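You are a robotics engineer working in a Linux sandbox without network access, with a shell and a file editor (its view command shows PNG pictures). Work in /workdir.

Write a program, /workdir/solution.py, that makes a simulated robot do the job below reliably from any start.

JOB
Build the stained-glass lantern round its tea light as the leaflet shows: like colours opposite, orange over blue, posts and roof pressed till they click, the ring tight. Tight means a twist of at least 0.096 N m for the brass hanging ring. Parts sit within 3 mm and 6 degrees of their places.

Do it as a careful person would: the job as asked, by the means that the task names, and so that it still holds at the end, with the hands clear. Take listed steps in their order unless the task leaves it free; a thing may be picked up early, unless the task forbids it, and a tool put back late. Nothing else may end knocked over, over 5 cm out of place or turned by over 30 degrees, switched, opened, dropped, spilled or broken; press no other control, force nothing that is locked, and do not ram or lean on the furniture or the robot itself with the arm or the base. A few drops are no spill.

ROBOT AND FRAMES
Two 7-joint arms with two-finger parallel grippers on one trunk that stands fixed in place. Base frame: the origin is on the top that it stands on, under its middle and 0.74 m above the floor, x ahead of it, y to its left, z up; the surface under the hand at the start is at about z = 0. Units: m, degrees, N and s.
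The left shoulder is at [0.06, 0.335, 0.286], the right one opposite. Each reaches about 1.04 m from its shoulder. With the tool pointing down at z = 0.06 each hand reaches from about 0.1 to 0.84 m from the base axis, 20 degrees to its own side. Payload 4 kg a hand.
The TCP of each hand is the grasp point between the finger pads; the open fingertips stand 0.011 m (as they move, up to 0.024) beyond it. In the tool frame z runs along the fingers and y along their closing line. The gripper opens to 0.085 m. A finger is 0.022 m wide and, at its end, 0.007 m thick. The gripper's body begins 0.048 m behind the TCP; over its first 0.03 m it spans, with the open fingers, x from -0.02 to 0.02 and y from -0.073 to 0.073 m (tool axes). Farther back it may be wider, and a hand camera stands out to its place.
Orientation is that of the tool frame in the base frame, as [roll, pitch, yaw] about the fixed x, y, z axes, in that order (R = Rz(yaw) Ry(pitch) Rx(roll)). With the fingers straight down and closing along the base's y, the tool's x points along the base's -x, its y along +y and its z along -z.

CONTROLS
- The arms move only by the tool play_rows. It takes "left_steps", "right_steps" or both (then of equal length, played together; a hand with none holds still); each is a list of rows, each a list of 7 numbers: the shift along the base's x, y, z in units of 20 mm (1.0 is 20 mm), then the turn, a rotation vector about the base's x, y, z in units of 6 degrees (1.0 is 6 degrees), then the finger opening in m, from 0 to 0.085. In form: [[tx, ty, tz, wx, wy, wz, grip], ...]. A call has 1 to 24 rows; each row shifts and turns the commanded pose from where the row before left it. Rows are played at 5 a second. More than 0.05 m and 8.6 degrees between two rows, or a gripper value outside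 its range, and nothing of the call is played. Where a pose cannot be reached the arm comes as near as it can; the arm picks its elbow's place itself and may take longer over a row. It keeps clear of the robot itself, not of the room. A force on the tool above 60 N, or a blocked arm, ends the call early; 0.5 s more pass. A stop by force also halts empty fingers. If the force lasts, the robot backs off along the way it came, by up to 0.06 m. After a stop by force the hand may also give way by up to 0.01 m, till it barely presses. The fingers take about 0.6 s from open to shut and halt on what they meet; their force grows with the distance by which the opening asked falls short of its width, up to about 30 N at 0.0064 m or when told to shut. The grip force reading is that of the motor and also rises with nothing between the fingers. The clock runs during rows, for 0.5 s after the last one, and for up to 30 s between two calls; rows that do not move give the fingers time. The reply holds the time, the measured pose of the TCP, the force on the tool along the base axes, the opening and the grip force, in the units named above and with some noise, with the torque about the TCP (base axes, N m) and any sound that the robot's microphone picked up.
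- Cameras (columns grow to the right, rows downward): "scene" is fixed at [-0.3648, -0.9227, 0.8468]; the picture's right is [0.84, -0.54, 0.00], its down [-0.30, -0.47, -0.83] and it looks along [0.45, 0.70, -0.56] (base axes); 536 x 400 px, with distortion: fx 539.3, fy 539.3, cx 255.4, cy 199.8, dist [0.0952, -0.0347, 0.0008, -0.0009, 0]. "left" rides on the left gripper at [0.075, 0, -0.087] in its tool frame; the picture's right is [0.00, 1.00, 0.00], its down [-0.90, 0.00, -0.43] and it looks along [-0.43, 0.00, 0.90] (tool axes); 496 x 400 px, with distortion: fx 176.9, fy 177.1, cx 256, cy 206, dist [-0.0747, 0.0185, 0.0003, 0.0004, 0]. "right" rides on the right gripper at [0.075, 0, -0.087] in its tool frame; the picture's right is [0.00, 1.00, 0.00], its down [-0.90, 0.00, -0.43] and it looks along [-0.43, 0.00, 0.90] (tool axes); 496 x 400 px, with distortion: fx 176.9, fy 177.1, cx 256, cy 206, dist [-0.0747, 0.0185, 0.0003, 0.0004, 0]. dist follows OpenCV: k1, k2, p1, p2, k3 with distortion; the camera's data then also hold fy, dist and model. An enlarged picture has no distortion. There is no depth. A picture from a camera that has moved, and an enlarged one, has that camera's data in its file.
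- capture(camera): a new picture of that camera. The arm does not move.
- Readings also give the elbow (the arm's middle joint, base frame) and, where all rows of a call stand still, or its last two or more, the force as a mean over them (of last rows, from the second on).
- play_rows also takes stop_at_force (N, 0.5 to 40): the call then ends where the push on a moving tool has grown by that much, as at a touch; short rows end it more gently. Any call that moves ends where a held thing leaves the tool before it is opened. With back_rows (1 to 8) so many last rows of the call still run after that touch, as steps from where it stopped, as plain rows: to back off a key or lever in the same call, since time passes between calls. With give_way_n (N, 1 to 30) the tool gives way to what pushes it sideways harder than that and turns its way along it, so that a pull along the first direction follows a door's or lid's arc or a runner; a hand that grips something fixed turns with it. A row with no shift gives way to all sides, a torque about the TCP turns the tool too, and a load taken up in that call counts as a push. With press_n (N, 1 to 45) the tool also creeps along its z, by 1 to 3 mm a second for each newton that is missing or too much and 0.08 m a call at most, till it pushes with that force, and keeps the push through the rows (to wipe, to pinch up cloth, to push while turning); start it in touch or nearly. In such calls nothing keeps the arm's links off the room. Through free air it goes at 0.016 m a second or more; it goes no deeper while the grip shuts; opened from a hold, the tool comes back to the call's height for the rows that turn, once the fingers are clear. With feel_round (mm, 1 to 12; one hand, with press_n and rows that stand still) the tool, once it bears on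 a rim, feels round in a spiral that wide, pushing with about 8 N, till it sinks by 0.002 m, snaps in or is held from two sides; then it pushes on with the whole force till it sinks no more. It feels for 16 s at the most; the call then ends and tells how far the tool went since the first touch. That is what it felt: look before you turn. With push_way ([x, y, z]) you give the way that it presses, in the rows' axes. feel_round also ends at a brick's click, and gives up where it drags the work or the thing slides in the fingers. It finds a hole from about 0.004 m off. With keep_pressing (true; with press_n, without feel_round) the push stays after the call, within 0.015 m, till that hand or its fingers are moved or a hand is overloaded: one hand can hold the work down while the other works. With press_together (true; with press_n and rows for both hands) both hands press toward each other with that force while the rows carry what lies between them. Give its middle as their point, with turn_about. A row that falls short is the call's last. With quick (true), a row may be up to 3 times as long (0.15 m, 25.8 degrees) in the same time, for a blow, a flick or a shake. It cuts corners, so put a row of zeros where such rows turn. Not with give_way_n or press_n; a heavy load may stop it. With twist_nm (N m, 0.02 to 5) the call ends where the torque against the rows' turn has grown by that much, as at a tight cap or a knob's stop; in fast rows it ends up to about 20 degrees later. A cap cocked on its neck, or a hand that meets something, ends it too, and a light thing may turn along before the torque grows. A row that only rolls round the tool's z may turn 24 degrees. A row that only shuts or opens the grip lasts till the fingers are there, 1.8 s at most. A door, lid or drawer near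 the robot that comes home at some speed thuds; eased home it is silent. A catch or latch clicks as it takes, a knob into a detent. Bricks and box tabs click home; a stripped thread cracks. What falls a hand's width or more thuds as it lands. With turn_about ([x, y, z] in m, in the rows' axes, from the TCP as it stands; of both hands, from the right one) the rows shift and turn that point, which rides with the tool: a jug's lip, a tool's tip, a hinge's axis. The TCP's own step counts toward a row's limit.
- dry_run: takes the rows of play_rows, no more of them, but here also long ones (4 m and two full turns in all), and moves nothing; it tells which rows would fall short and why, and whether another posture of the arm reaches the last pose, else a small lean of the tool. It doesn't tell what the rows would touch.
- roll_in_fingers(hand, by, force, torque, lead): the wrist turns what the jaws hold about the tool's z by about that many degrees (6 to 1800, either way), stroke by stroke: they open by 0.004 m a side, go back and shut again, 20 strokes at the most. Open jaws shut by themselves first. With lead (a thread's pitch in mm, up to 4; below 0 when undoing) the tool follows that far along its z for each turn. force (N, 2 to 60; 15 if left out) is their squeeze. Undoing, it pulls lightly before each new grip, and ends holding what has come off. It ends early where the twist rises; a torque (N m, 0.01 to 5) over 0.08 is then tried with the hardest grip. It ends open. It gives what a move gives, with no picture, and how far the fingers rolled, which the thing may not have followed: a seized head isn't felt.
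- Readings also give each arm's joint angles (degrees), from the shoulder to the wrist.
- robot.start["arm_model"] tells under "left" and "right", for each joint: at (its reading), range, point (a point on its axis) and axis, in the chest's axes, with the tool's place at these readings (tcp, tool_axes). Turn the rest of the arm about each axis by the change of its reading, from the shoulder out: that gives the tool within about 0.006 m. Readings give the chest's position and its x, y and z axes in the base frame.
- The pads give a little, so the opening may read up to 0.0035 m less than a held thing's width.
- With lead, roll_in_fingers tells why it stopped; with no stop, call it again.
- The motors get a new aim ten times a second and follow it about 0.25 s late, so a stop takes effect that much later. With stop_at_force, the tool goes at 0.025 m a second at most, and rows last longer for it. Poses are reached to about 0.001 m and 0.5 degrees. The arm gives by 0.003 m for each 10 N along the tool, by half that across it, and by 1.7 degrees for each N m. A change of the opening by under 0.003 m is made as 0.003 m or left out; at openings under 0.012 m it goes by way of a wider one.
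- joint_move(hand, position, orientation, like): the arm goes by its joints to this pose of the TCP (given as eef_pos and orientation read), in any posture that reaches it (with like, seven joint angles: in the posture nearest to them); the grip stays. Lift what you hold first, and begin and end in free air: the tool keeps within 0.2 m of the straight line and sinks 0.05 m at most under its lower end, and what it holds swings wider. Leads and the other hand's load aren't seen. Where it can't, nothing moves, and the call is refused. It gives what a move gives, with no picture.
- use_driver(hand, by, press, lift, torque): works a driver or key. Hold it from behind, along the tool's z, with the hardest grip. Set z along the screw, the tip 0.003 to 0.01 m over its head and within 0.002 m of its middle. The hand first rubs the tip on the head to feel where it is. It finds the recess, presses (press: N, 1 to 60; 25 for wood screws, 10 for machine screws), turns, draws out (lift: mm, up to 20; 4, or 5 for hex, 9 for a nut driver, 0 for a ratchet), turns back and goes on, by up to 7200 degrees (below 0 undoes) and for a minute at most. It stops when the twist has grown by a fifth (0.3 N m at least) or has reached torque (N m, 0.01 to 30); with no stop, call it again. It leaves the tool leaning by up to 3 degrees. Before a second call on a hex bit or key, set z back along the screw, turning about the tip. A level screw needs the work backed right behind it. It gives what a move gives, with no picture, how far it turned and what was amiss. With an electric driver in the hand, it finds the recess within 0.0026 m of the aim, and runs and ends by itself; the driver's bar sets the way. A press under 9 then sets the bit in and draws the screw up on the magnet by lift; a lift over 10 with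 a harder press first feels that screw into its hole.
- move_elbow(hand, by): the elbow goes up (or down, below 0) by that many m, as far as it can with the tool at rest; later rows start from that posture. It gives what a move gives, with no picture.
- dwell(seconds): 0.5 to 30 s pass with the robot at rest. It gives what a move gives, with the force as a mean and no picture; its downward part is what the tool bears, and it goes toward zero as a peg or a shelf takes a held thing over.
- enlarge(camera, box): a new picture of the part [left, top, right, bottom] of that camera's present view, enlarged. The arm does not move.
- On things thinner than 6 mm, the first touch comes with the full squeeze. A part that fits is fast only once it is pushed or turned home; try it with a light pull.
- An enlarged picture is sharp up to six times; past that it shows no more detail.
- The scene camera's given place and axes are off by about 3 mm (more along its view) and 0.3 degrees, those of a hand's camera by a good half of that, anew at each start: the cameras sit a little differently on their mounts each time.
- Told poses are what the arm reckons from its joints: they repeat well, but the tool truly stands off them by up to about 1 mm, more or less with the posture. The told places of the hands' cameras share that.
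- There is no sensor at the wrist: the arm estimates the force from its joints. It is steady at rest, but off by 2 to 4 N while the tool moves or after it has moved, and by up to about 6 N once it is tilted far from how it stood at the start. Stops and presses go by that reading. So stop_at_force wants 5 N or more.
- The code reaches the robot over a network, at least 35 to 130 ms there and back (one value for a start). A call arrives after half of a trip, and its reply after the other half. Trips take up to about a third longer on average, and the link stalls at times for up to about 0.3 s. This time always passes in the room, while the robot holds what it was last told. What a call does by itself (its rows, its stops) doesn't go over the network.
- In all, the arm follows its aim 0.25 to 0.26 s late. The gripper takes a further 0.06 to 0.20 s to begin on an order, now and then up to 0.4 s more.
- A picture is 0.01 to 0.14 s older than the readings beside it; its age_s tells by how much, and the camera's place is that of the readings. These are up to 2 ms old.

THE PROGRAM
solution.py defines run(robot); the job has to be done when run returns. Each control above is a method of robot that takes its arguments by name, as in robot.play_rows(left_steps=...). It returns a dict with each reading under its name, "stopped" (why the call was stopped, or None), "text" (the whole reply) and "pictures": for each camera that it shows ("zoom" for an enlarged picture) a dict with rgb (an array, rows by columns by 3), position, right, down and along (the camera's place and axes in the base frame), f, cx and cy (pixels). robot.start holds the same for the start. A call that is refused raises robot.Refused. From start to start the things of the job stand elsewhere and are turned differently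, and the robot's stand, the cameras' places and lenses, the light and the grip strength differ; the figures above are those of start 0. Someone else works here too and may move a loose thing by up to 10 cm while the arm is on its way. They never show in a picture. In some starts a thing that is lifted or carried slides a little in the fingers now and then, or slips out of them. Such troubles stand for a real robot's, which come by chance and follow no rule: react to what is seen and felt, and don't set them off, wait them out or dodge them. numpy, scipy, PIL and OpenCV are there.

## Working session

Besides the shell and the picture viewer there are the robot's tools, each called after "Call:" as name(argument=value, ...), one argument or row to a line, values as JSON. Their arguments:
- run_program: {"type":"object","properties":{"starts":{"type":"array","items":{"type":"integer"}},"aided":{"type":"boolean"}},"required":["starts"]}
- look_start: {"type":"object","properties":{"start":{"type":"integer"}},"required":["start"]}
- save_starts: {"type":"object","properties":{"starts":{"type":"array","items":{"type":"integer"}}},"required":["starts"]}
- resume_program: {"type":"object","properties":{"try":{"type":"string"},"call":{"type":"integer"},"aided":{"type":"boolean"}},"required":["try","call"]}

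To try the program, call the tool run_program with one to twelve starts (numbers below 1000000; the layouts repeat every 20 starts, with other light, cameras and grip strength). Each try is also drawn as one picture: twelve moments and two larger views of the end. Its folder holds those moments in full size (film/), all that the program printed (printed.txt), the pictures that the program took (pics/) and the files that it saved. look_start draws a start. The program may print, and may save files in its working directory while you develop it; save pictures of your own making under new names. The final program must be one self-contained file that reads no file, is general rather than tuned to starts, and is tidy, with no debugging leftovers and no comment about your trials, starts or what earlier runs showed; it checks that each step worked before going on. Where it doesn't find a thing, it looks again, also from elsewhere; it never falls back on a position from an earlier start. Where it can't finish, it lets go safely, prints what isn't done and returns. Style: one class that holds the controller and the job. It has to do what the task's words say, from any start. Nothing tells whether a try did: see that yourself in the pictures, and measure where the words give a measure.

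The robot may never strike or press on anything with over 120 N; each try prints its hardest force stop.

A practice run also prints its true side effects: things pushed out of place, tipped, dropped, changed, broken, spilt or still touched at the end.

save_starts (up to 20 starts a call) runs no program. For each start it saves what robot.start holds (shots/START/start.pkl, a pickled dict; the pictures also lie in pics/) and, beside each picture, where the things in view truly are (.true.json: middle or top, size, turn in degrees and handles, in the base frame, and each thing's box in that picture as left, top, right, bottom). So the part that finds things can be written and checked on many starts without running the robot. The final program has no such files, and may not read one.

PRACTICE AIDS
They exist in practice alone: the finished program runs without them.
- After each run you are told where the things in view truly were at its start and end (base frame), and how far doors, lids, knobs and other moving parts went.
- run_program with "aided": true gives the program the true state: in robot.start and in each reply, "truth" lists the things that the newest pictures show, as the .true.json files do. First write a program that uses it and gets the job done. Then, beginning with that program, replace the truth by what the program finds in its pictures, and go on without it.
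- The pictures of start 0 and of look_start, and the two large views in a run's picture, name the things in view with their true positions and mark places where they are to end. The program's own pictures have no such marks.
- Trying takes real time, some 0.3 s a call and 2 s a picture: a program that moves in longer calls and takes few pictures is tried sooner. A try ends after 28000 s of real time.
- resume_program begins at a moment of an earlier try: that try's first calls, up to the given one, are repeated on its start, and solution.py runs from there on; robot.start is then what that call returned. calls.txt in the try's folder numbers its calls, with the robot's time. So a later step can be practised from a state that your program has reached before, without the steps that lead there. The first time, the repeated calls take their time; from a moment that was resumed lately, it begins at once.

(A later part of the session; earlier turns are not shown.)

Call:
run_program(
  starts=[212,213,214,215,216,217,218,219,236,238,229,222],
  aided=false,
)

```text
start 212: the program ran to its end; ended at 921 s after 701 calls; force stops 0; side effects: none; picture: runs/031_start212/film.png
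truly, at the start (base frame, m): white tea light middle [0.32, 0.2, 0.023], turned -90.0 degrees; tall blue pane middle [0.213, 0.065, 0.045], turned 0.0 degrees; grey glazing bar middle [0.213, 0.245, 0.028], turned 0.0 degrees; short orange pane middle [0.213, -0.165, 0.035], turned 0.0 degrees; tall blue pane middle [0.213, 0.11, 0.045], turned 0.0 degrees; grey glazing bar middle [0.213, 0.285, 0.028], turned 0.0 degrees; short orange pane middle [0.213, -0.21, 0.035], turned 0.0 degrees; tall green pane middle [0.213, 0.155, 0.045], turned 0.0 degrees; grey glazing bar middle [0.213, 0.325, 0.028], turned 0.0 degrees; short red pane middle [0.213, -0.255, 0.035], turned 0.0 degrees; tall green pane middle [0.213, 0.2, 0.045], turned 0.0 degrees; grey glazing bar middle [0.213, 0.365, 0.028], turned 0.0 degrees; short red pane middle [0.213, -0.3, 0.035], turned 0.0 degrees; grooved lantern post middle [0.273, -0.365, 0.073], turned -90.0 degrees; grooved lantern post middle [0.273, -0.425, 0.073], turned -90.0 degrees; grooved lantern post middle [0.217, -0.365, 0.073], turned -90.0 degrees
truly, at the end (base frame, m): white tea light middle [0.23, -0.05, 0.037], turned -90.0 degrees; tall blue pane middle [0.189, -0.05, 0.059], turned 90.0 degrees; grey glazing bar middle [0.272, -0.051, 0.09], turned 90.0 degrees; short orange pane middle [0.189, -0.051, 0.111], turned -90.0 degrees; tall blue pane middle [0.273, -0.051, 0.059], turned 90.0 degrees; grey glazing bar middle [0.189, -0.051, 0.09], turned 90.0 degrees; short orange pane middle [0.272, -0.051, 0.111], turned -90.0 degrees; tall green pane middle [0.23, -0.008, 0.059], turned 0.0 degrees; grey glazing bar middle [0.231, -0.092, 0.09], turned 0.0 degrees; short red pane middle [0.231, -0.093,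 0.111], turned 0.0 degrees; tall green pane middle [0.23, -0.092, 0.059], turned 0.0 degrees; grey glazing bar middle [0.231, -0.008, 0.09], turned 0.0 degrees; short red pane middle [0.231, -0.008, 0.111], turned 0.0 degrees; grooved lantern post middle [0.189, -0.008, 0.077], turned -91.0 degrees; grooved lantern post middle [0.272, -0.092, 0.077], turned -91.0 degrees; grooved lantern post middle [0.188, -0.092, 0.077], turned -91.0 degrees
The lantern is built.
t 920.8 calls 701 pictures 172 clicks 5

start 213: the program ran to its end; ended at 979 s after 701 calls; force stops 0; side effects: none; picture: runs/031_start213/film.png
truly, at the start (base frame, m): white tea light middle [0.32, 0.2, 0.023], turned -90.0 degrees; tall blue pane middle [0.213, 0.065, 0.045], turned 0.0 degrees; grey glazing bar middle [0.213, 0.245, 0.028], turned 0.0 degrees; short orange pane middle [0.213, -0.165, 0.035], turned 0.0 degrees; tall blue pane middle [0.213, 0.11, 0.045], turned 0.0 degrees; grey glazing bar middle [0.213, 0.285, 0.028], turned 0.0 degrees; short orange pane middle [0.213, -0.21, 0.035], turned 0.0 degrees; tall green pane middle [0.213, 0.155, 0.045], turned 0.0 degrees; grey glazing bar middle [0.213, 0.325, 0.028], turned 0.0 degrees; short red pane middle [0.213, -0.255, 0.035], turned 0.0 degrees; tall green pane middle [0.213, 0.2, 0.045], turned 0.0 degrees; grey glazing bar middle [0.213, 0.365, 0.028], turned 0.0 degrees; short red pane middle [0.213, -0.3, 0.035], turned 0.0 degrees; grooved lantern post middle [0.273, -0.365, 0.073], turned -90.0 degrees; grooved lantern post middle [0.273, -0.425, 0.073], turned -90.0 degrees; grooved lantern post middle [0.217, -0.365, 0.073], turned -90.0 degrees
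truly, at the end (base frame, m): white tea light middle [0.23, -0.051, 0.037], turned -91.0 degrees; tall blue pane middle [0.188, -0.05, 0.059], turned 90.0 degrees; grey glazing bar middle [0.272, -0.05, 0.09], turned 90.0 degrees; short orange pane middle [0.187, -0.05, 0.111], turned -90.0 degrees; tall blue pane middle [0.272, -0.05, 0.059], turned 90.0 degrees; grey glazing bar middle [0.188, -0.049, 0.09], turned 90.0 degrees; short orange pane middle [0.272, -0.05, 0.111], turned -90.0 degrees; tall green pane middle [0.23, -0.008, 0.059], turned 0.0 degrees; grey glazing bar middle [0.229, -0.092, 0.09], turned 0.0 degrees; short red pane middle [0.229, -0.091, 0.111], turned 0.0 degrees; tall green pane middle [0.23, -0.092, 0.059], turned 0.0 degrees; grey glazing bar middle [0.23, -0.008, 0.09], turned 0.0 degrees; grooved lantern post middle [0.188, -0.008, 0.077], turned -90.0 degrees; grooved lantern post middle [0.272, -0.092, 0.077], turned -90.0 degrees; grooved lantern post middle [0.188, -0.092, 0.077], turned -90.0 degrees; copper lantern roof middle [0.23, -0.05, 0.158], turned -90.0 degrees
The lantern is built.
t 978.8 calls 701 pictures 172 clicks 5

start 214: the program ran to its end; ended at 946 s after 679 calls; force stops 0; side effects: none; picture: runs/031_start214/film.png
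truly, at the start (base frame, m): white tea light middle [0.32, 0.2, 0.023], turned -90.0 degrees; tall blue pane middle [0.213, 0.065, 0.045], turned 0.0 degrees; grey glazing bar middle [0.213, 0.245, 0.028], turned 0.0 degrees; short orange pane middle [0.213, -0.165, 0.035], turned 0.0 degrees; tall blue pane middle [0.213, 0.11, 0.045], turned 0.0 degrees; grey glazing bar middle [0.213, 0.285, 0.028], turned 0.0 degrees; short orange pane middle [0.213, -0.21, 0.035], turned 0.0 degrees; tall green pane middle [0.213, 0.155, 0.045], turned 0.0 degrees; grey glazing bar middle [0.213, 0.325, 0.028], turned 0.0 degrees; short red pane middle [0.213, -0.255, 0.035], turned 0.0 degrees; tall green pane middle [0.213, 0.2, 0.045], turned 0.0 degrees; grey glazing bar middle [0.213, 0.365, 0.028], turned 0.0 degrees; short red pane middle [0.213, -0.3, 0.035], turned 0.0 degrees; grooved lantern post middle [0.273, -0.365, 0.073], turned -90.0 degrees; grooved lantern post middle [0.273, -0.425, 0.073], turned -90.0 degrees; grooved lantern post middle [0.217, -0.365, 0.073], turned -90.0 degrees
truly, at the end (base frame, m): white tea light middle [0.231, -0.05, 0.037], turned -90.0 degrees; tall blue pane middle [0.188, -0.05, 0.059], turned 90.0 degrees; grey glazing bar middle [0.272, -0.049, 0.09], turned 90.0 degrees; short orange pane middle [0.188, -0.049, 0.111], turned -90.0 degrees; tall blue pane middle [0.273, -0.05, 0.059], turned 90.0 degrees; grey glazing bar middle [0.188, -0.05, 0.09], turned 90.0 degrees; short orange pane middle [0.272, -0.05, 0.111], turned -90.0 degrees; tall green pane middle [0.23, -0.007, 0.059], turned 0.0 degrees; grey glazing bar middle [0.23, -0.092, 0.09], turned 0.0 degrees; short red pane middle [0.23, -0.092, 0.111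], turned 0.0 degrees; tall green pane middle [0.23, -0.092, 0.059], turned 0.0 degrees; grey glazing bar middle [0.23, -0.008, 0.09], turned 0.0 degrees; short red pane middle [0.23, -0.008, 0.111], turned 0.0 degrees; grooved lantern post middle [0.272, -0.092, 0.077], turned -90.0 degrees; grooved lantern post middle [0.188, -0.092, 0.077], turned -90.0 degrees; copper lantern roof middle [0.23, -0.05, 0.158], turned -90.0 degrees
The lantern is built.
t 945.5 calls 679 pictures 172 clicks 5

start 215: the program ran to its end; ended at 981 s after 728 calls; force stops 0; side effects: none; picture: runs/031_start215/film.png
truly, at the start (base frame, m): white tea light middle [0.32, 0.2, 0.023], turned -90.0 degrees; tall blue pane middle [0.213, 0.065, 0.045], turned 0.0 degrees; grey glazing bar middle [0.213, 0.245, 0.028], turned 0.0 degrees; short orange pane middle [0.213, -0.165, 0.035], turned 0.0 degrees; tall blue pane middle [0.213, 0.11, 0.045], turned 0.0 degrees; grey glazing bar middle [0.213, 0.285, 0.028], turned 0.0 degrees; short orange pane middle [0.213, -0.21, 0.035], turned 0.0 degrees; tall green pane middle [0.213, 0.155, 0.045], turned 0.0 degrees; grey glazing bar middle [0.213, 0.325, 0.028], turned 0.0 degrees; short red pane middle [0.213, -0.255, 0.035], turned 0.0 degrees; tall green pane middle [0.213, 0.2, 0.045], turned 0.0 degrees; grey glazing bar middle [0.213, 0.365, 0.028], turned 0.0 degrees; short red pane middle [0.213, -0.3, 0.035], turned 0.0 degrees; grooved lantern post middle [0.273, -0.365, 0.073], turned -90.0 degrees; grooved lantern post middle [0.273, -0.425, 0.073], turned -90.0 degrees; grooved lantern post middle [0.217, -0.365, 0.073], turned -90.0 degrees
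truly, at the end (base frame, m): white tea light middle [0.231, -0.05, 0.037], turned -83.0 degrees; tall blue pane middle [0.188, -0.05, 0.059], turned 90.0 degrees; grey glazing bar middle [0.273, -0.05, 0.09], turned 90.0 degrees; short orange pane middle [0.189, -0.05, 0.111], turned -90.0 degrees; tall blue pane middle [0.273, -0.05, 0.059], turned 90.0 degrees; grey glazing bar middle [0.189, -0.049, 0.09], turned 90.0 degrees; short orange pane middle [0.273, -0.05, 0.111], turned -90.0 degrees; tall green pane middle [0.23, -0.008, 0.059], turned 0.0 degrees; grey glazing bar middle [0.23, -0.092, 0.09], turned 0.0 degrees; short red pane middle [0.231, -0.091, 0.111], turned 0.0 degrees; tall green pane middle [0.23, -0.092, 0.059], turned 0.0 degrees; grey glazing bar middle [0.231, -0.007, 0.09], turned 0.0 degrees; short red pane middle [0.231, -0.007, 0.111], turned -1.0 degrees; grooved lantern post middle [0.273, -0.008, 0.077], turned -90.0 degrees; grooved lantern post middle [0.189, -0.007, 0.077], turned -90.0 degrees; grooved lantern post middle [0.272, -0.092, 0.077], turned -89.0 degrees
The lantern is built.
t 981.0 calls 728 pictures 177 clicks 5

start 216: the program ran to its end; ended at 1004 s after 787 calls; force stops 0; side effects: none; picture: runs/031_start216/film.png
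truly, at the start (base frame, m): white tea light middle [0.32, 0.2, 0.023], turned -90.0 degrees; tall blue pane middle [0.213, 0.065, 0.045], turned 0.0 degrees; grey glazing bar middle [0.213, 0.245, 0.028], turned 0.0 degrees; short orange pane middle [0.213, -0.165, 0.035], turned 0.0 degrees; tall blue pane middle [0.213, 0.11, 0.045], turned 0.0 degrees; grey glazing bar middle [0.213, 0.285, 0.028], turned 0.0 degrees; short orange pane middle [0.213, -0.21, 0.035], turned 0.0 degrees; tall green pane middle [0.213, 0.155, 0.045], turned 0.0 degrees; grey glazing bar middle [0.213, 0.325, 0.028], turned 0.0 degrees; short red pane middle [0.213, -0.255, 0.035], turned 0.0 degrees; tall green pane middle [0.213, 0.2, 0.045], turned 0.0 degrees; grey glazing bar middle [0.213, 0.365, 0.028], turned 0.0 degrees; short red pane middle [0.213, -0.3, 0.035], turned 0.0 degrees; grooved lantern post middle [0.273, -0.365, 0.073], turned -90.0 degrees; grooved lantern post middle [0.273, -0.425, 0.073], turned -90.0 degrees; grooved lantern post middle [0.217, -0.365, 0.073], turned -90.0 degrees
truly, at the end (base frame, m): white tea light middle [0.23, -0.05, 0.037], turned -91.0 degrees; tall blue pane middle [0.188, -0.05, 0.059], turned 89.0 degrees; grey glazing bar middle [0.272, -0.05, 0.09], turned 90.0 degrees; short orange pane middle [0.188, -0.05, 0.111], turned -90.0 degrees; tall blue pane middle [0.272, -0.051, 0.059], turned 90.0 degrees; grey glazing bar middle [0.188, -0.05, 0.09], turned 90.0 degrees; short orange pane middle [0.272, -0.051, 0.111], turned -90.0 degrees; tall green pane middle [0.23, -0.008, 0.059], turned -1.0 degrees; grey glazing bar middle [0.229, -0.092, 0.09], turned -1.0 degrees; short red pane middle [0.229, -0.092, 0.111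], turned 0.0 degrees; tall green pane middle [0.23, -0.092, 0.059], turned 0.0 degrees; grey glazing bar middle [0.23, -0.008, 0.09], turned 0.0 degrees; grooved lantern post middle [0.188, -0.008, 0.077], turned -91.0 degrees; grooved lantern post middle [0.272, -0.092, 0.077], turned -90.0 degrees; grooved lantern post middle [0.188, -0.092, 0.077], turned -91.0 degrees; copper lantern roof middle [0.23, -0.05, 0.158], turned -90.0 degrees
The lantern is built.
t 1003.9 calls 787 pictures 180 clicks 5

start 217: the program ran to its end; ended at 1062 s after 765 calls; force stops 0; side effects: none; picture: runs/031_start217/film.png
truly, at the start (base frame, m): white tea light middle [0.32, 0.2, 0.023], turned -90.0 degrees; tall blue pane middle [0.213, 0.065, 0.045], turned 0.0 degrees; grey glazing bar middle [0.213, 0.245, 0.028], turned 0.0 degrees; short orange pane middle [0.213, -0.165, 0.035], turned 0.0 degrees; tall blue pane middle [0.213, 0.11, 0.045], turned 0.0 degrees; grey glazing bar middle [0.213, 0.285, 0.028], turned 0.0 degrees; short orange pane middle [0.213, -0.21, 0.035], turned 0.0 degrees; tall green pane middle [0.213, 0.155, 0.045], turned 0.0 degrees; grey glazing bar middle [0.213, 0.325, 0.028], turned 0.0 degrees; short red pane middle [0.213, -0.255, 0.035], turned 0.0 degrees; tall green pane middle [0.213, 0.2, 0.045], turned 0.0 degrees; grey glazing bar middle [0.213, 0.365, 0.028], turned 0.0 degrees; short red pane middle [0.213, -0.3, 0.035], turned 0.0 degrees; grooved lantern post middle [0.273, -0.365, 0.073], turned -90.0 degrees; grooved lantern post middle [0.273, -0.425, 0.073], turned -90.0 degrees; grooved lantern post middle [0.217, -0.365, 0.073], turned -90.0 degrees
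truly, at the end (base frame, m): white tea light middle [0.231, -0.05, 0.037], turned -90.0 degrees; tall blue pane middle [0.188, -0.05, 0.059], turned 90.0 degrees; grey glazing bar middle [0.273, -0.05, 0.09], turned 90.0 degrees; short orange pane middle [0.188, -0.05, 0.111], turned -91.0 degrees; tall blue pane middle [0.273, -0.05, 0.059], turned 90.0 degrees; grey glazing bar middle [0.188, -0.05, 0.09], turned 89.0 degrees; short orange pane middle [0.272, -0.05, 0.111], turned -90.0 degrees; tall green pane middle [0.23, -0.008, 0.059], turned 0.0 degrees; grey glazing bar middle [0.23, -0.092, 0.09], turned 0.0 degrees; short red pane middle [0.231, -0.008, 0.111], turned 0.0 degrees; tall green pane middle [0.231, -0.092, 0.059], turned 0.0 degrees; grey glazing bar middle [0.231, -0.008, 0.09], turned 0.0 degrees; short red pane middle [0.23, -0.092, 0.111], turned 0.0 degrees; grooved lantern post middle [0.188, -0.008, 0.077], turned -90.0 degrees; grooved lantern post middle [0.272, -0.092, 0.077], turned -90.0 degrees; grooved lantern post middle [0.188, -0.092, 0.077], turned -90.0 degrees
The lantern is built.
t 1062.0 calls 765 pictures 185 clicks 5

start 218: the program ran to its end; ended at 529 s after 355 calls; force stops 0; side effects: none; picture: runs/031_start218/film.png
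truly, at the start (base frame, m): white tea light middle [0.32, 0.2, 0.023], turned -90.0 degrees; tall blue pane middle [0.213, 0.065, 0.045], turned 0.0 degrees; grey glazing bar middle [0.213, 0.245, 0.028], turned 0.0 degrees; short orange pane middle [0.213, -0.165, 0.035], turned 0.0 degrees; tall blue pane middle [0.213, 0.11, 0.045], turned 0.0 degrees; grey glazing bar middle [0.213, 0.285, 0.028], turned 0.0 degrees; short orange pane middle [0.213, -0.21, 0.035], turned 0.0 degrees; tall green pane middle [0.213, 0.155, 0.045], turned 0.0 degrees; grey glazing bar middle [0.213, 0.325, 0.028], turned 0.0 degrees; short red pane middle [0.213, -0.255, 0.035], turned 0.0 degrees; tall green pane middle [0.213, 0.2, 0.045], turned 0.0 degrees; grey glazing bar middle [0.213, 0.365, 0.028], turned 0.0 degrees; short red pane middle [0.213, -0.3, 0.035], turned 0.0 degrees; grooved lantern post middle [0.273, -0.365, 0.073], turned -90.0 degrees; grooved lantern post middle [0.273, -0.425, 0.073], turned -90.0 degrees; grooved lantern post middle [0.217, -0.365, 0.073], turned -90.0 degrees
truly, at the end (base frame, m): white tea light middle [0.321, 0.157, 0.049], turned 111.0 degrees; tall blue pane middle [0.212, 0.065, 0.045], turned 0.0 degrees; grey glazing bar middle [0.213, 0.245, 0.028], turned 0.0 degrees; short orange pane middle [0.213, -0.165, 0.035], turned 0.0 degrees; tall blue pane middle [0.212, 0.11, 0.045], turned 0.0 degrees; grey glazing bar middle [0.213, 0.285, 0.028], turned 0.0 degrees; short orange pane middle [0.213, -0.21, 0.035], turned 0.0 degrees; tall green pane middle [0.212, 0.155, 0.045], turned 0.0 degrees; grey glazing bar middle [0.213, 0.325, 0.028], turned 0.0 degrees; short red pane middle [0.213, -0.255, 0.035], turned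 0.0 degrees; tall green pane middle [0.213, 0.2, 0.045], turned 0.0 degrees; grey glazing bar middle [0.213, 0.365, 0.028], turned 0.0 degrees; short red pane middle [0.213, -0.3, 0.035], turned 0.0 degrees; grooved lantern post middle [0.302, 0.093, 0.079], turned 110.0 degrees; grooved lantern post middle [0.351, 0.098, 0.033], turned 169.0 degrees; grooved lantern post middle [0.37, 0.107, 0.034], turned -70.0 degrees
Stopped: the post would not go into its place.
Not done: post, post, post, post, blue pane, blue pane, green pane, green pane, glazing bar, glazing bar, glazing bar, glazing bar, orange pane, orange pane, red pane, red pane, roof, ring.
t 529.1 calls 355 pictures 61 clicks 0

start 219: the program ran to its end; ended at 1001 s after 749 calls; force stops 0; side effects: none; picture: runs/031_start219/film.png
truly, at the start (base frame, m): white tea light middle [0.32, 0.2, 0.023], turned -90.0 degrees; tall blue pane middle [0.213, 0.065, 0.045], turned 0.0 degrees; grey glazing bar middle [0.213, 0.245, 0.028], turned 0.0 degrees; short orange pane middle [0.213, -0.165, 0.035], turned 0.0 degrees; tall blue pane middle [0.213, 0.11, 0.045], turned 0.0 degrees; grey glazing bar middle [0.213, 0.285, 0.028], turned 0.0 degrees; short orange pane middle [0.213, -0.21, 0.035], turned 0.0 degrees; tall green pane middle [0.213, 0.155, 0.045], turned 0.0 degrees; grey glazing bar middle [0.213, 0.325, 0.028], turned 0.0 degrees; short red pane middle [0.213, -0.255, 0.035], turned 0.0 degrees; tall green pane middle [0.213, 0.2, 0.045], turned 0.0 degrees; grey glazing bar middle [0.213, 0.365, 0.028], turned 0.0 degrees; short red pane middle [0.213, -0.3, 0.035], turned 0.0 degrees; grooved lantern post middle [0.273, -0.365, 0.073], turned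 -90.0 degrees; grooved lantern post middle [0.273, -0.425, 0.073], turned -90.0 degrees; grooved lantern post middle [0.217, -0.365, 0.073], turned -90.0 degrees
truly, at the end (base frame, m): white tea light middle [0.23, -0.05, 0.037], turned -90.0 degrees; tall blue pane middle [0.188, -0.05, 0.059], turned 89.0 degrees; grey glazing bar middle [0.272, -0.05, 0.09], turned 89.0 degrees; short orange pane middle [0.188, -0.05, 0.111], turned -90.0 degrees; tall blue pane middle [0.272, -0.05, 0.059], turned 89.0 degrees; grey glazing bar middle [0.188, -0.05, 0.09], turned 90.0 degrees; short orange pane middle [0.272, -0.05, 0.111], turned -90.0 degrees; tall green pane middle [0.23, -0.008, 0.059], turned 0.0 degrees; grey glazing bar middle [0.23, -0.092, 0.09], turned -1.0 degrees; short red pane middle [0.23, -0.092, 0.111], turned 0.0 degrees; tall green pane middle [0.23, -0.092, 0.059], turned 0.0 degrees; grey glazing bar middle [0.23, -0.008, 0.09], turned 0.0 degrees; short red pane middle [0.23, -0.008, 0.111], turned 0.0 degrees; grooved lantern post middle [0.188, -0.008, 0.077], turned -91.0 degrees; grooved lantern post middle [0.272, -0.092, 0.077], turned -91.0 degrees; grooved lantern post middle [0.188, -0.092, 0.077], turned -91.0 degrees
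The lantern is built.
t 1000.6 calls 749 pictures 177 clicks 5

start 236: the program ran to its end; ended at 916 s after 721 calls; force stops 0; side effects: none; picture: runs/031_start236/film.png
truly, at the start (base frame, m): white tea light middle [0.32, 0.2, 0.023], turned -90.0 degrees; tall blue pane middle [0.213, 0.065, 0.045], turned 0.0 degrees; grey glazing bar middle [0.213, 0.245, 0.028], turned 0.0 degrees; short orange pane middle [0.213, -0.165, 0.035], turned 0.0 degrees; tall blue pane middle [0.213, 0.11, 0.045], turned 0.0 degrees; grey glazing bar middle [0.213, 0.285, 0.028], turned 0.0 degrees; short orange pane middle [0.213, -0.21, 0.035], turned 0.0 degrees; tall green pane middle [0.213, 0.155, 0.045], turned 0.0 degrees; grey glazing bar middle [0.213, 0.325, 0.028], turned 0.0 degrees; short red pane middle [0.213, -0.255, 0.035], turned 0.0 degrees; tall green pane middle [0.213, 0.2, 0.045], turned 0.0 degrees; grey glazing bar middle [0.213, 0.365, 0.028], turned 0.0 degrees; short red pane middle [0.213, -0.3, 0.035], turned 0.0 degrees; grooved lantern post middle [0.273, -0.365, 0.073], turned -90.0 degrees; grooved lantern post middle [0.273, -0.425, 0.073], turned -90.0 degrees; grooved lantern post middle [0.217, -0.365, 0.073], turned -90.0 degrees
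truly, at the end (base frame, m): white tea light middle [0.231, -0.05, 0.037], turned -90.0 degrees; tall blue pane middle [0.188, -0.05, 0.059], turned 90.0 degrees; grey glazing bar middle [0.272, -0.05, 0.09], turned 90.0 degrees; short orange pane middle [0.189, -0.049, 0.111], turned -90.0 degrees; tall blue pane middle [0.272, -0.05, 0.059], turned 90.0 degrees; grey glazing bar middle [0.188, -0.049, 0.09], turned 90.0 degrees; short orange pane middle [0.272, -0.05, 0.111], turned -90.0 degrees; tall green pane middle [0.23, -0.008, 0.059], turned 0.0 degrees; grey glazing bar middle [0.23, -0.091, 0.09], turned 0.0 degrees; short red pane middle [0.23, -0.091, 0.111], turned 0.0 degrees; tall green pane middle [0.23, -0.091, 0.059], turned 0.0 degrees; grey glazing bar middle [0.23, -0.007, 0.09], turned 0.0 degrees; short red pane middle [0.231, -0.007, 0.111], turned 0.0 degrees; grooved lantern post middle [0.272, -0.008, 0.077], turned -90.0 degrees; grooved lantern post middle [0.188, -0.008, 0.077], turned -90.0 degrees; grooved lantern post middle [0.272, -0.092, 0.077], turned -90.0 degrees
The lantern is built.
t 916.2 calls 721 pictures 171 clicks 5

start 238: the program ran to its end; ended at 953 s after 710 calls; force stops 0; side effects: none; picture: runs/031_start238/film.png
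truly, at the start (base frame, m): white tea light middle [0.32, 0.2, 0.023], turned -90.0 degrees; tall blue pane middle [0.213, 0.065, 0.045], turned 0.0 degrees; grey glazing bar middle [0.213, 0.245, 0.028], turned 0.0 degrees; short orange pane middle [0.213, -0.165, 0.035], turned 0.0 degrees; tall blue pane middle [0.213, 0.11, 0.045], turned 0.0 degrees; grey glazing bar middle [0.213, 0.285, 0.028], turned 0.0 degrees; short orange pane middle [0.213, -0.21, 0.035], turned 0.0 degrees; tall green pane middle [0.213, 0.155, 0.045], turned 0.0 degrees; grey glazing bar middle [0.213, 0.325, 0.028], turned 0.0 degrees; short red pane middle [0.213, -0.255, 0.035], turned 0.0 degrees; tall green pane middle [0.213, 0.2, 0.045], turned 0.0 degrees; grey glazing bar middle [0.213, 0.365, 0.028], turned 0.0 degrees; short red pane middle [0.213, -0.3, 0.035], turned 0.0 degrees; grooved lantern post middle [0.273, -0.365, 0.073], turned -90.0 degrees; grooved lantern post middle [0.273, -0.425, 0.073], turned -90.0 degrees; grooved lantern post middle [0.217, -0.365, 0.073], turned -90.0 degrees
truly, at the end (base frame, m): white tea light middle [0.23, -0.05, 0.037], turned -90.0 degrees; tall blue pane middle [0.188, -0.05, 0.059], turned 90.0 degrees; grey glazing bar middle [0.272, -0.05, 0.09], turned 90.0 degrees; short orange pane middle [0.189, -0.05, 0.111], turned -90.0 degrees; tall blue pane middle [0.273, -0.05, 0.059], turned 90.0 degrees; grey glazing bar middle [0.189, -0.05, 0.09], turned 90.0 degrees; short orange pane middle [0.272, -0.05, 0.111], turned -90.0 degrees; tall green pane middle [0.231, -0.008, 0.059], turned 0.0 degrees; grey glazing bar middle [0.231, -0.092, 0.09], turned 0.0 degrees; short red pane middle [0.231, -0.092, 0.111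], turned 0.0 degrees; tall green pane middle [0.23, -0.092, 0.059], turned 0.0 degrees; grey glazing bar middle [0.231, -0.008, 0.09], turned 0.0 degrees; grooved lantern post middle [0.272, -0.092, 0.077], turned -90.0 degrees; grooved lantern post middle [0.188, -0.092, 0.077], turned -90.0 degrees; copper lantern roof middle [0.23, -0.05, 0.158], turned -90.0 degrees; brass hanging ring middle [0.23, -0.05, 0.202], turned 0.0 degrees
The lantern is built.
t 952.6 calls 710 pictures 170 clicks 5

start 229: the program ran to its end; ended at 897 s after 685 calls; force stops 0; side effects: none; picture: runs/031_start229/film.png
truly, at the start (base frame, m): white tea light middle [0.32, 0.2, 0.023], turned -90.0 degrees; tall blue pane middle [0.213, 0.065, 0.045], turned 0.0 degrees; grey glazing bar middle [0.213, 0.245, 0.028], turned 0.0 degrees; short orange pane middle [0.213, -0.165, 0.035], turned 0.0 degrees; tall blue pane middle [0.213, 0.11, 0.045], turned 0.0 degrees; grey glazing bar middle [0.213, 0.285, 0.028], turned 0.0 degrees; short orange pane middle [0.213, -0.21, 0.035], turned 0.0 degrees; tall green pane middle [0.213, 0.155, 0.045], turned 0.0 degrees; grey glazing bar middle [0.213, 0.325, 0.028], turned 0.0 degrees; short red pane middle [0.213, -0.255, 0.035], turned 0.0 degrees; tall green pane middle [0.213, 0.2, 0.045], turned 0.0 degrees; grey glazing bar middle [0.213, 0.365, 0.028], turned 0.0 degrees; short red pane middle [0.213, -0.3, 0.035], turned 0.0 degrees; grooved lantern post middle [0.273, -0.365, 0.073], turned -90.0 degrees; grooved lantern post middle [0.273, -0.425, 0.073], turned -90.0 degrees; grooved lantern post middle [0.217, -0.365, 0.073], turned -90.0 degrees
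truly, at the end (base frame, m): white tea light middle [0.23, -0.05, 0.037], turned -91.0 degrees; tall blue pane middle [0.188, -0.05, 0.059], turned 89.0 degrees; grey glazing bar middle [0.272, -0.051, 0.09], turned 90.0 degrees; short orange pane middle [0.188, -0.049, 0.111], turned -91.0 degrees; tall blue pane middle [0.272, -0.051, 0.059], turned 90.0 degrees; grey glazing bar middle [0.188, -0.049, 0.09], turned 90.0 degrees; short orange pane middle [0.272, -0.05, 0.111], turned -90.0 degrees; tall green pane middle [0.231, -0.007, 0.059], turned 0.0 degrees; grey glazing bar middle [0.229, -0.092, 0.09], turned 0.0 degrees; short red pane middle [0.23, -0.092, 0.111], turned 0.0 degrees; tall green pane middle [0.23, -0.092, 0.059], turned 0.0 degrees; grey glazing bar middle [0.231, -0.008, 0.09], turned 0.0 degrees; grooved lantern post middle [0.188, -0.008, 0.077], turned -91.0 degrees; grooved lantern post middle [0.272, -0.092, 0.077], turned -90.0 degrees; grooved lantern post middle [0.188, -0.092, 0.077], turned -90.0 degrees; copper lantern roof middle [0.23, -0.05, 0.158], turned -91.0 degrees
The lantern is built.
t 897.3 calls 685 pictures 169 clicks 5

start 222: the program ran to its end; ended at 1017 s after 731 calls; force stops 0; side effects: none; picture: runs/031_start222/film.png
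truly, at the start (base frame, m): white tea light middle [0.32, 0.2, 0.023], turned -90.0 degrees; tall blue pane middle [0.213, 0.065, 0.045], turned 0.0 degrees; grey glazing bar middle [0.213, 0.245, 0.028], turned 0.0 degrees; short orange pane middle [0.213, -0.165, 0.035], turned 0.0 degrees; tall blue pane middle [0.213, 0.11, 0.045], turned 0.0 degrees; grey glazing bar middle [0.213, 0.285, 0.028], turned 0.0 degrees; short orange pane middle [0.213, -0.21, 0.035], turned 0.0 degrees; tall green pane middle [0.213, 0.155, 0.045], turned 0.0 degrees; grey glazing bar middle [0.213, 0.325, 0.028], turned 0.0 degrees; short red pane middle [0.213, -0.255, 0.035], turned 0.0 degrees; tall green pane middle [0.213, 0.2, 0.045], turned 0.0 degrees; grey glazing bar middle [0.213, 0.365, 0.028], turned 0.0 degrees; short red pane middle [0.213, -0.3, 0.035], turned 0.0 degrees; grooved lantern post middle [0.273, -0.365, 0.073], turned -90.0 degrees; grooved lantern post middle [0.273, -0.425, 0.073], turned -90.0 degrees; grooved lantern post middle [0.217, -0.365, 0.073], turned -90.0 degrees
truly, at the end (base frame, m): white tea light middle [0.23, -0.05, 0.037], turned -90.0 degrees; tall blue pane middle [0.188, -0.049, 0.059], turned 90.0 degrees; grey glazing bar middle [0.272, -0.05, 0.09], turned 90.0 degrees; short orange pane middle [0.188, -0.049, 0.111], turned -91.0 degrees; tall blue pane middle [0.272, -0.05, 0.059], turned 89.0 degrees; grey glazing bar middle [0.188, -0.049, 0.09], turned 89.0 degrees; short orange pane middle [0.272, -0.05, 0.111], turned -91.0 degrees; tall green pane middle [0.23, -0.008, 0.059], turned 0.0 degrees; grey glazing bar middle [0.229, -0.092, 0.09], turned -1.0 degrees; short red pane middle [0.229, -0.092, 0.111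], turned -1.0 degrees; tall green pane middle [0.23, -0.092, 0.059], turned 0.0 degrees; grey glazing bar middle [0.23, -0.008, 0.09], turned 0.0 degrees; grooved lantern post middle [0.272, -0.092, 0.077], turned -90.0 degrees; grooved lantern post middle [0.188, -0.092, 0.077], turned -90.0 degrees; copper lantern roof middle [0.23, -0.05, 0.158], turned -91.0 degrees; brass hanging ring middle [0.23, -0.05, 0.202], turned -1.0 degrees
The lantern is built.
t 1016.9 calls 731 pictures 175 clicks 5
```

```bash
cd /workdir; head -50 runs/031_start218/log.txt | cut -c1-200
```

```text
    #1 t2.4 travel l n9 tcp [361.4 219.8 290. ]  F[0.3, -1.3, -2.0] Tz -0.07 op 29.6 J [-13  26 -41  88   6  94 151] Ez 664
  M p002_00_calibrate q=0.76 at [361.99 219.04 289.35] yaw -180.0 change [-0.81 -0.77  0.34  0.    0.    0.  ]
    #4 t6.9 use/park l n9 tcp [360.2 320.4 309.8]  F[-0.6, -0.4, -0.2] Tz 0.06 op 29.6 J [-64   4 -68 105   3  74 176] Ez 706
    #5 t8.9 travel r n7 tcp [ 360.9 -220.6  289.5]  F[0.0, -1.2, 0.5] Tz -0.13 op 30.4 J [-27  40 -75  88  20  98 130] Ez 610
  M p004_00_calibrate q=0.74 at [ 360.15 -219.94  288.19] yaw 179.9 change [0.12 0.66 1.51 0.   0.   0.  ]
    #8 t12.2 inspect/travel r n9 tcp [281.  -50.8 181.6]  F[-1.5, -1.5, -1.1] Tz -0.05 op 30.4 J [  1  42 -67 102  24  69 106] Ez 602
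  M p005_00_inspect q=0.75 at [230.38 -50.23  26.51] yaw -0.1 change [ 1.21  0.76 -2.49  0.    0.   -0.05]
    #10 t17.8 inspect r n14 tcp [282.6 -50.7 119.6]  F[-1.1, -1.3, 0.2] Tz 0.1 op 30.4 J [  3  47 -62 106  29  61 104] Ez 576
  M p006_00_inspect q=0.73 at [230.39 -49.84  26.73] yaw -0.1 change [ 0.02  0.39  0.22  0.    0.   -0.02]
    #12 t19.3 inspect/travel r n3 tcp [282.7 -50.6 182.5]  F[-1.0, -1.2, -0.7] Tz -0.08 op 30.4 J [  0  42 -67 102  23  69 106] Ez 603
  M p007_00_inspect q=0.75 at [230.41 -49.97  26.84] yaw -0.2 change [ 0.01 -0.14  0.11  0.    0.   -0.  ]
    #14 t24.9 inspect r n14 tcp [283.2 -50.3 119.7]  F[-0.8, -2.8, -0.7] Tz -0.01 op 30.4 J [  4  47 -61 106  29  61 104] Ez 576
  M p008_00_inspect q=0.74 at [230.88 -50.14  26.82] yaw -0.1 change [ 0.48 -0.17 -0.02  0.    0.    0.04]
    #16 t26.6 prod/travel r n4 tcp [268.6 -50.   59. ]  F[-0.3, -1.3, -2.2] Tz -0.03 op 0.0 J [ 22  39 -45 122  46  38  81] Ez 615
    #17 t28.5 prod r n6 tcp [269.3 -50.4  52.7]  F[1.0, -2.1, -0.6] Tz -0.01 op 0.0 J [ 22  40 -44 122  47  37  80] Ez 612
    #18 t29.4 prod/press r n1 tcp [269.3 -50.3  52.6]  F[0.7, -2.3, 1.4] Tz 0.0 op 0.0 J [ 22  40 -44 122  48  37  80] Ez 612
    #19 t30.2 prod/press r n1 tcp [269.2 -50.3  52.6]  F[0.2, -2.7, 4.0] Tz -0.03 op 0.0 J [ 22  40 -44 123  48  37  80] Ez 612
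    #20 t31.0 prod/press r n1 tcp [269.2 -50.4  52.6]  F[-1.4, -3.6, 9.2] Tz -0.08 op 0.0 J [ 22  40 -43 123  48  36  80] Ez 613
    #21 t31.8 prod/press/ease_off r n1 tcp [269.2 -50.4  52.6]  F[0.1, -1.7, -1.3] Tz 0.0 op 0.0 J [ 22  40 -44 123  48  36  80] Ez 613
    #22 t32.6 prod r n1 tcp [269.  -50.3  61.2]  F[-0.3, -1.7, -1.9] Tz -0.04 op 0.0 J [ 21  39 -45 123  46  37  81] Ez 617
  R prod 28.6
    #23 t37.1 park r n19 tcp [ 360.1 -320.2  309.8]  F[-1.0, -1.7, -0.9] Tz -0.03 op 0.0 J [-72  22 -97 105  22  79 150] Ez 678
    #24 t40.3 inspect/travel l n13 tcp [283.1 -49.6 181.8]  F[1.0, -0.7, -0.5] Tz 0.0 op 29.6 J [ 20  44 -54  88  18  71 106] Ez 593
  M p009_00_inspect q=0.74 at [229.64 -50.52  29.2 ] yaw -0.2 change [-0.72 -0.37  0.6   0.    0.   -0.06]
    #26 t46.0 inspect l n13 tcp [282.  -50.7 121.3]  F[-0.3, 0.4, 1.5] Tz 0.09 op 29.6 J [ 21  49 -51  91  22  64 106] Ez 566
  M p010_00_inspect q=0.71 at [230.   -50.37  29.12] yaw -0.1 change [ 0.36  0.15 -0.08  0.    0.    0.03]
    #28 t47.7 prod/travel l n4 tcp [268.2 -50.8  61.3]  F[-0.2, -0.9, 0.7] Tz 0.02 op 0.0 J [ 36  43 -38 106  37  44  86] Ez 596
    #29 t49.5 prod l n6 tcp [268.1 -50.6  52.8]  F[-0.7, 2.1, 7.5] Tz 0.12 op 0.0 J [ 37  44 -37 107  38  42  84] Ez 592
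    #30 t50.3 prod/press l n1 tcp [268.1 -50.6  52.8]  F[-1.2, 3.4, 12.0] Tz 0.13 op 0.0 J [ 37  44 -37 107  38  42  84] Ez 592
    #31 t51.1 prod/press/ease_off l n1 tcp [268.1 -50.5  52.9]  F[-0.1, 1.2, 3.2] Tz 0.1 op 0.0 J [ 37  44 -37 107  38  42  84] Ez 592
    #32 t52.0 prod l n1 tcp [268.3 -50.5  62.8]  F[0.4, 0.6, -0.1] Tz -0.04 op 0.0 J [ 36  43 -38 106  37  44  85] Ez 597
  R prod 28.799999999999997
== step 0 tea light (0, 0, False) call 32 t 52.0
    #33 t55.5 fetch/find/inspect/travel l n14 tcp [319.  198.3 181.7]  F[-0.5, -1.8, -0.1] Tz 0.05 op 55.2 J [-21  15 -57 123  17  50 134] Ez 693
  M p011_00_inspect q=0.80 at [319.9 199.7  14.8] yaw -0.0 change [0.77 1.53 0.   0.   0.   0.  ]
    #35 t61.0 fetch/find/inspect l n24 tcp [319.2 200.   68.3]  F[0.0, 1.1, 0.0] Tz -0.01 op 55.2 J [ -1  30 -36 133  38  28 113] Ez 654
  M p012_00_inspect q=0.77 at [319.78 200.08  14.8 ] yaw 0.0 change [-0.13  0.38  0.    0.    0.    0.  ]
    #37 t62.0 fetch/pick/close_on l n1 tcp [319.  199.7  69.6]  F[0.7, -0.5, -1.3] Tz -0.03 op 55.2 J [ -1  29 -36 133  38  28 114] Ez 655
    #38 t63.6 fetch/pick/close_on l n5 tcp [319.8 200.6  48.3]  F[0.2, 0.5, 0.5] Tz 0.02 op 55.2 J [  3  32 -31 134  43  24 109] Ez 644
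    #39 t64.5 fetch/pick/close_on l n1 tcp [320.  200.6  45.9]  F[0.6, -0.1, 2.5] Tz 0.16 op 54.8 J [  3  32 -30 134  44  23 109] Ez 643
    #40 t66.2 fetch/pick/close_on/set_grip l n1 tcp [320.1 200.5  45.9]  F[0.6, 0.0, 2.6] Tz 0.16 op 38.0 J [  3  32 -30 134  44  23 109] Ez 643
  M p013_00_check_hold q=0.65 at [319.49 200.48  14.8 ] yaw 0.1 change [-0.29 -0.02  0.    0.    0.    0.  ]
    #42 t68.1 fetch/pick/take_up l n6 tcp [319.8 200.4  72.4] foot [319.25 200.38  41.3 ] rot [ 0.  -0.1  0.1] F[-1.1, -0.8, -1.4] Tz 0.0 op 38.0 J [ -2  29 -37 133  38  29 114] Ez 655
  R fetch -> None #42 t 68.1
    #43 t72.0 place/sight/travel l n16 tcp [305.6 -51.6  87. ] foot [304.99 -51.73  55.9 ] rot [-0.2 -0.   0. ] F[0.0, -0.8, -0.2] Tz -0.02 op 38.0 J [ 31  43 -41 102  36  49  91] Ez 598
  M p014_00_sight q=0.73 at [229.6  -50.24  28.8 ] yaw -0.3 change [-0.5   0.13  0.    0.    0.   -0.13]
    #45 t73.1 place/insert l n2 tcp [230.6 -50.7  87.5] foot [230.05 -50.77  56.4 ] rot [-0.1 -0.1 -0.5] F[0.4, 0.0, 0.3] Tz -0.02 op 38.0 J [ 38  39 -41 109  36  45  82] Ez 615
  M p015_00_check_slide q=0.63 at [230.05 -50.8   56.4 ] yaw -0.5 change [ 0.   -0.03 -0.    0.    0.    0.  ]
  M p015_00_check_slide q=0.61 at [230.04 -50.8   56.48] yaw -0.5 change [ 0.   -0.04  5.09  0.    0.    0.  ]
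    #47 t74.3 place/insert/line_up l n2 tcp [229.7 -49.8  71.7] foot [229.04 -49.9   40.6 ] rot [-0.1  0.1 -0.4] F[0.1, -0.7, -0.4] Tz -0.07 op 38.0 J [ 39  41 -40 110  37  43  80] Ez 608
```

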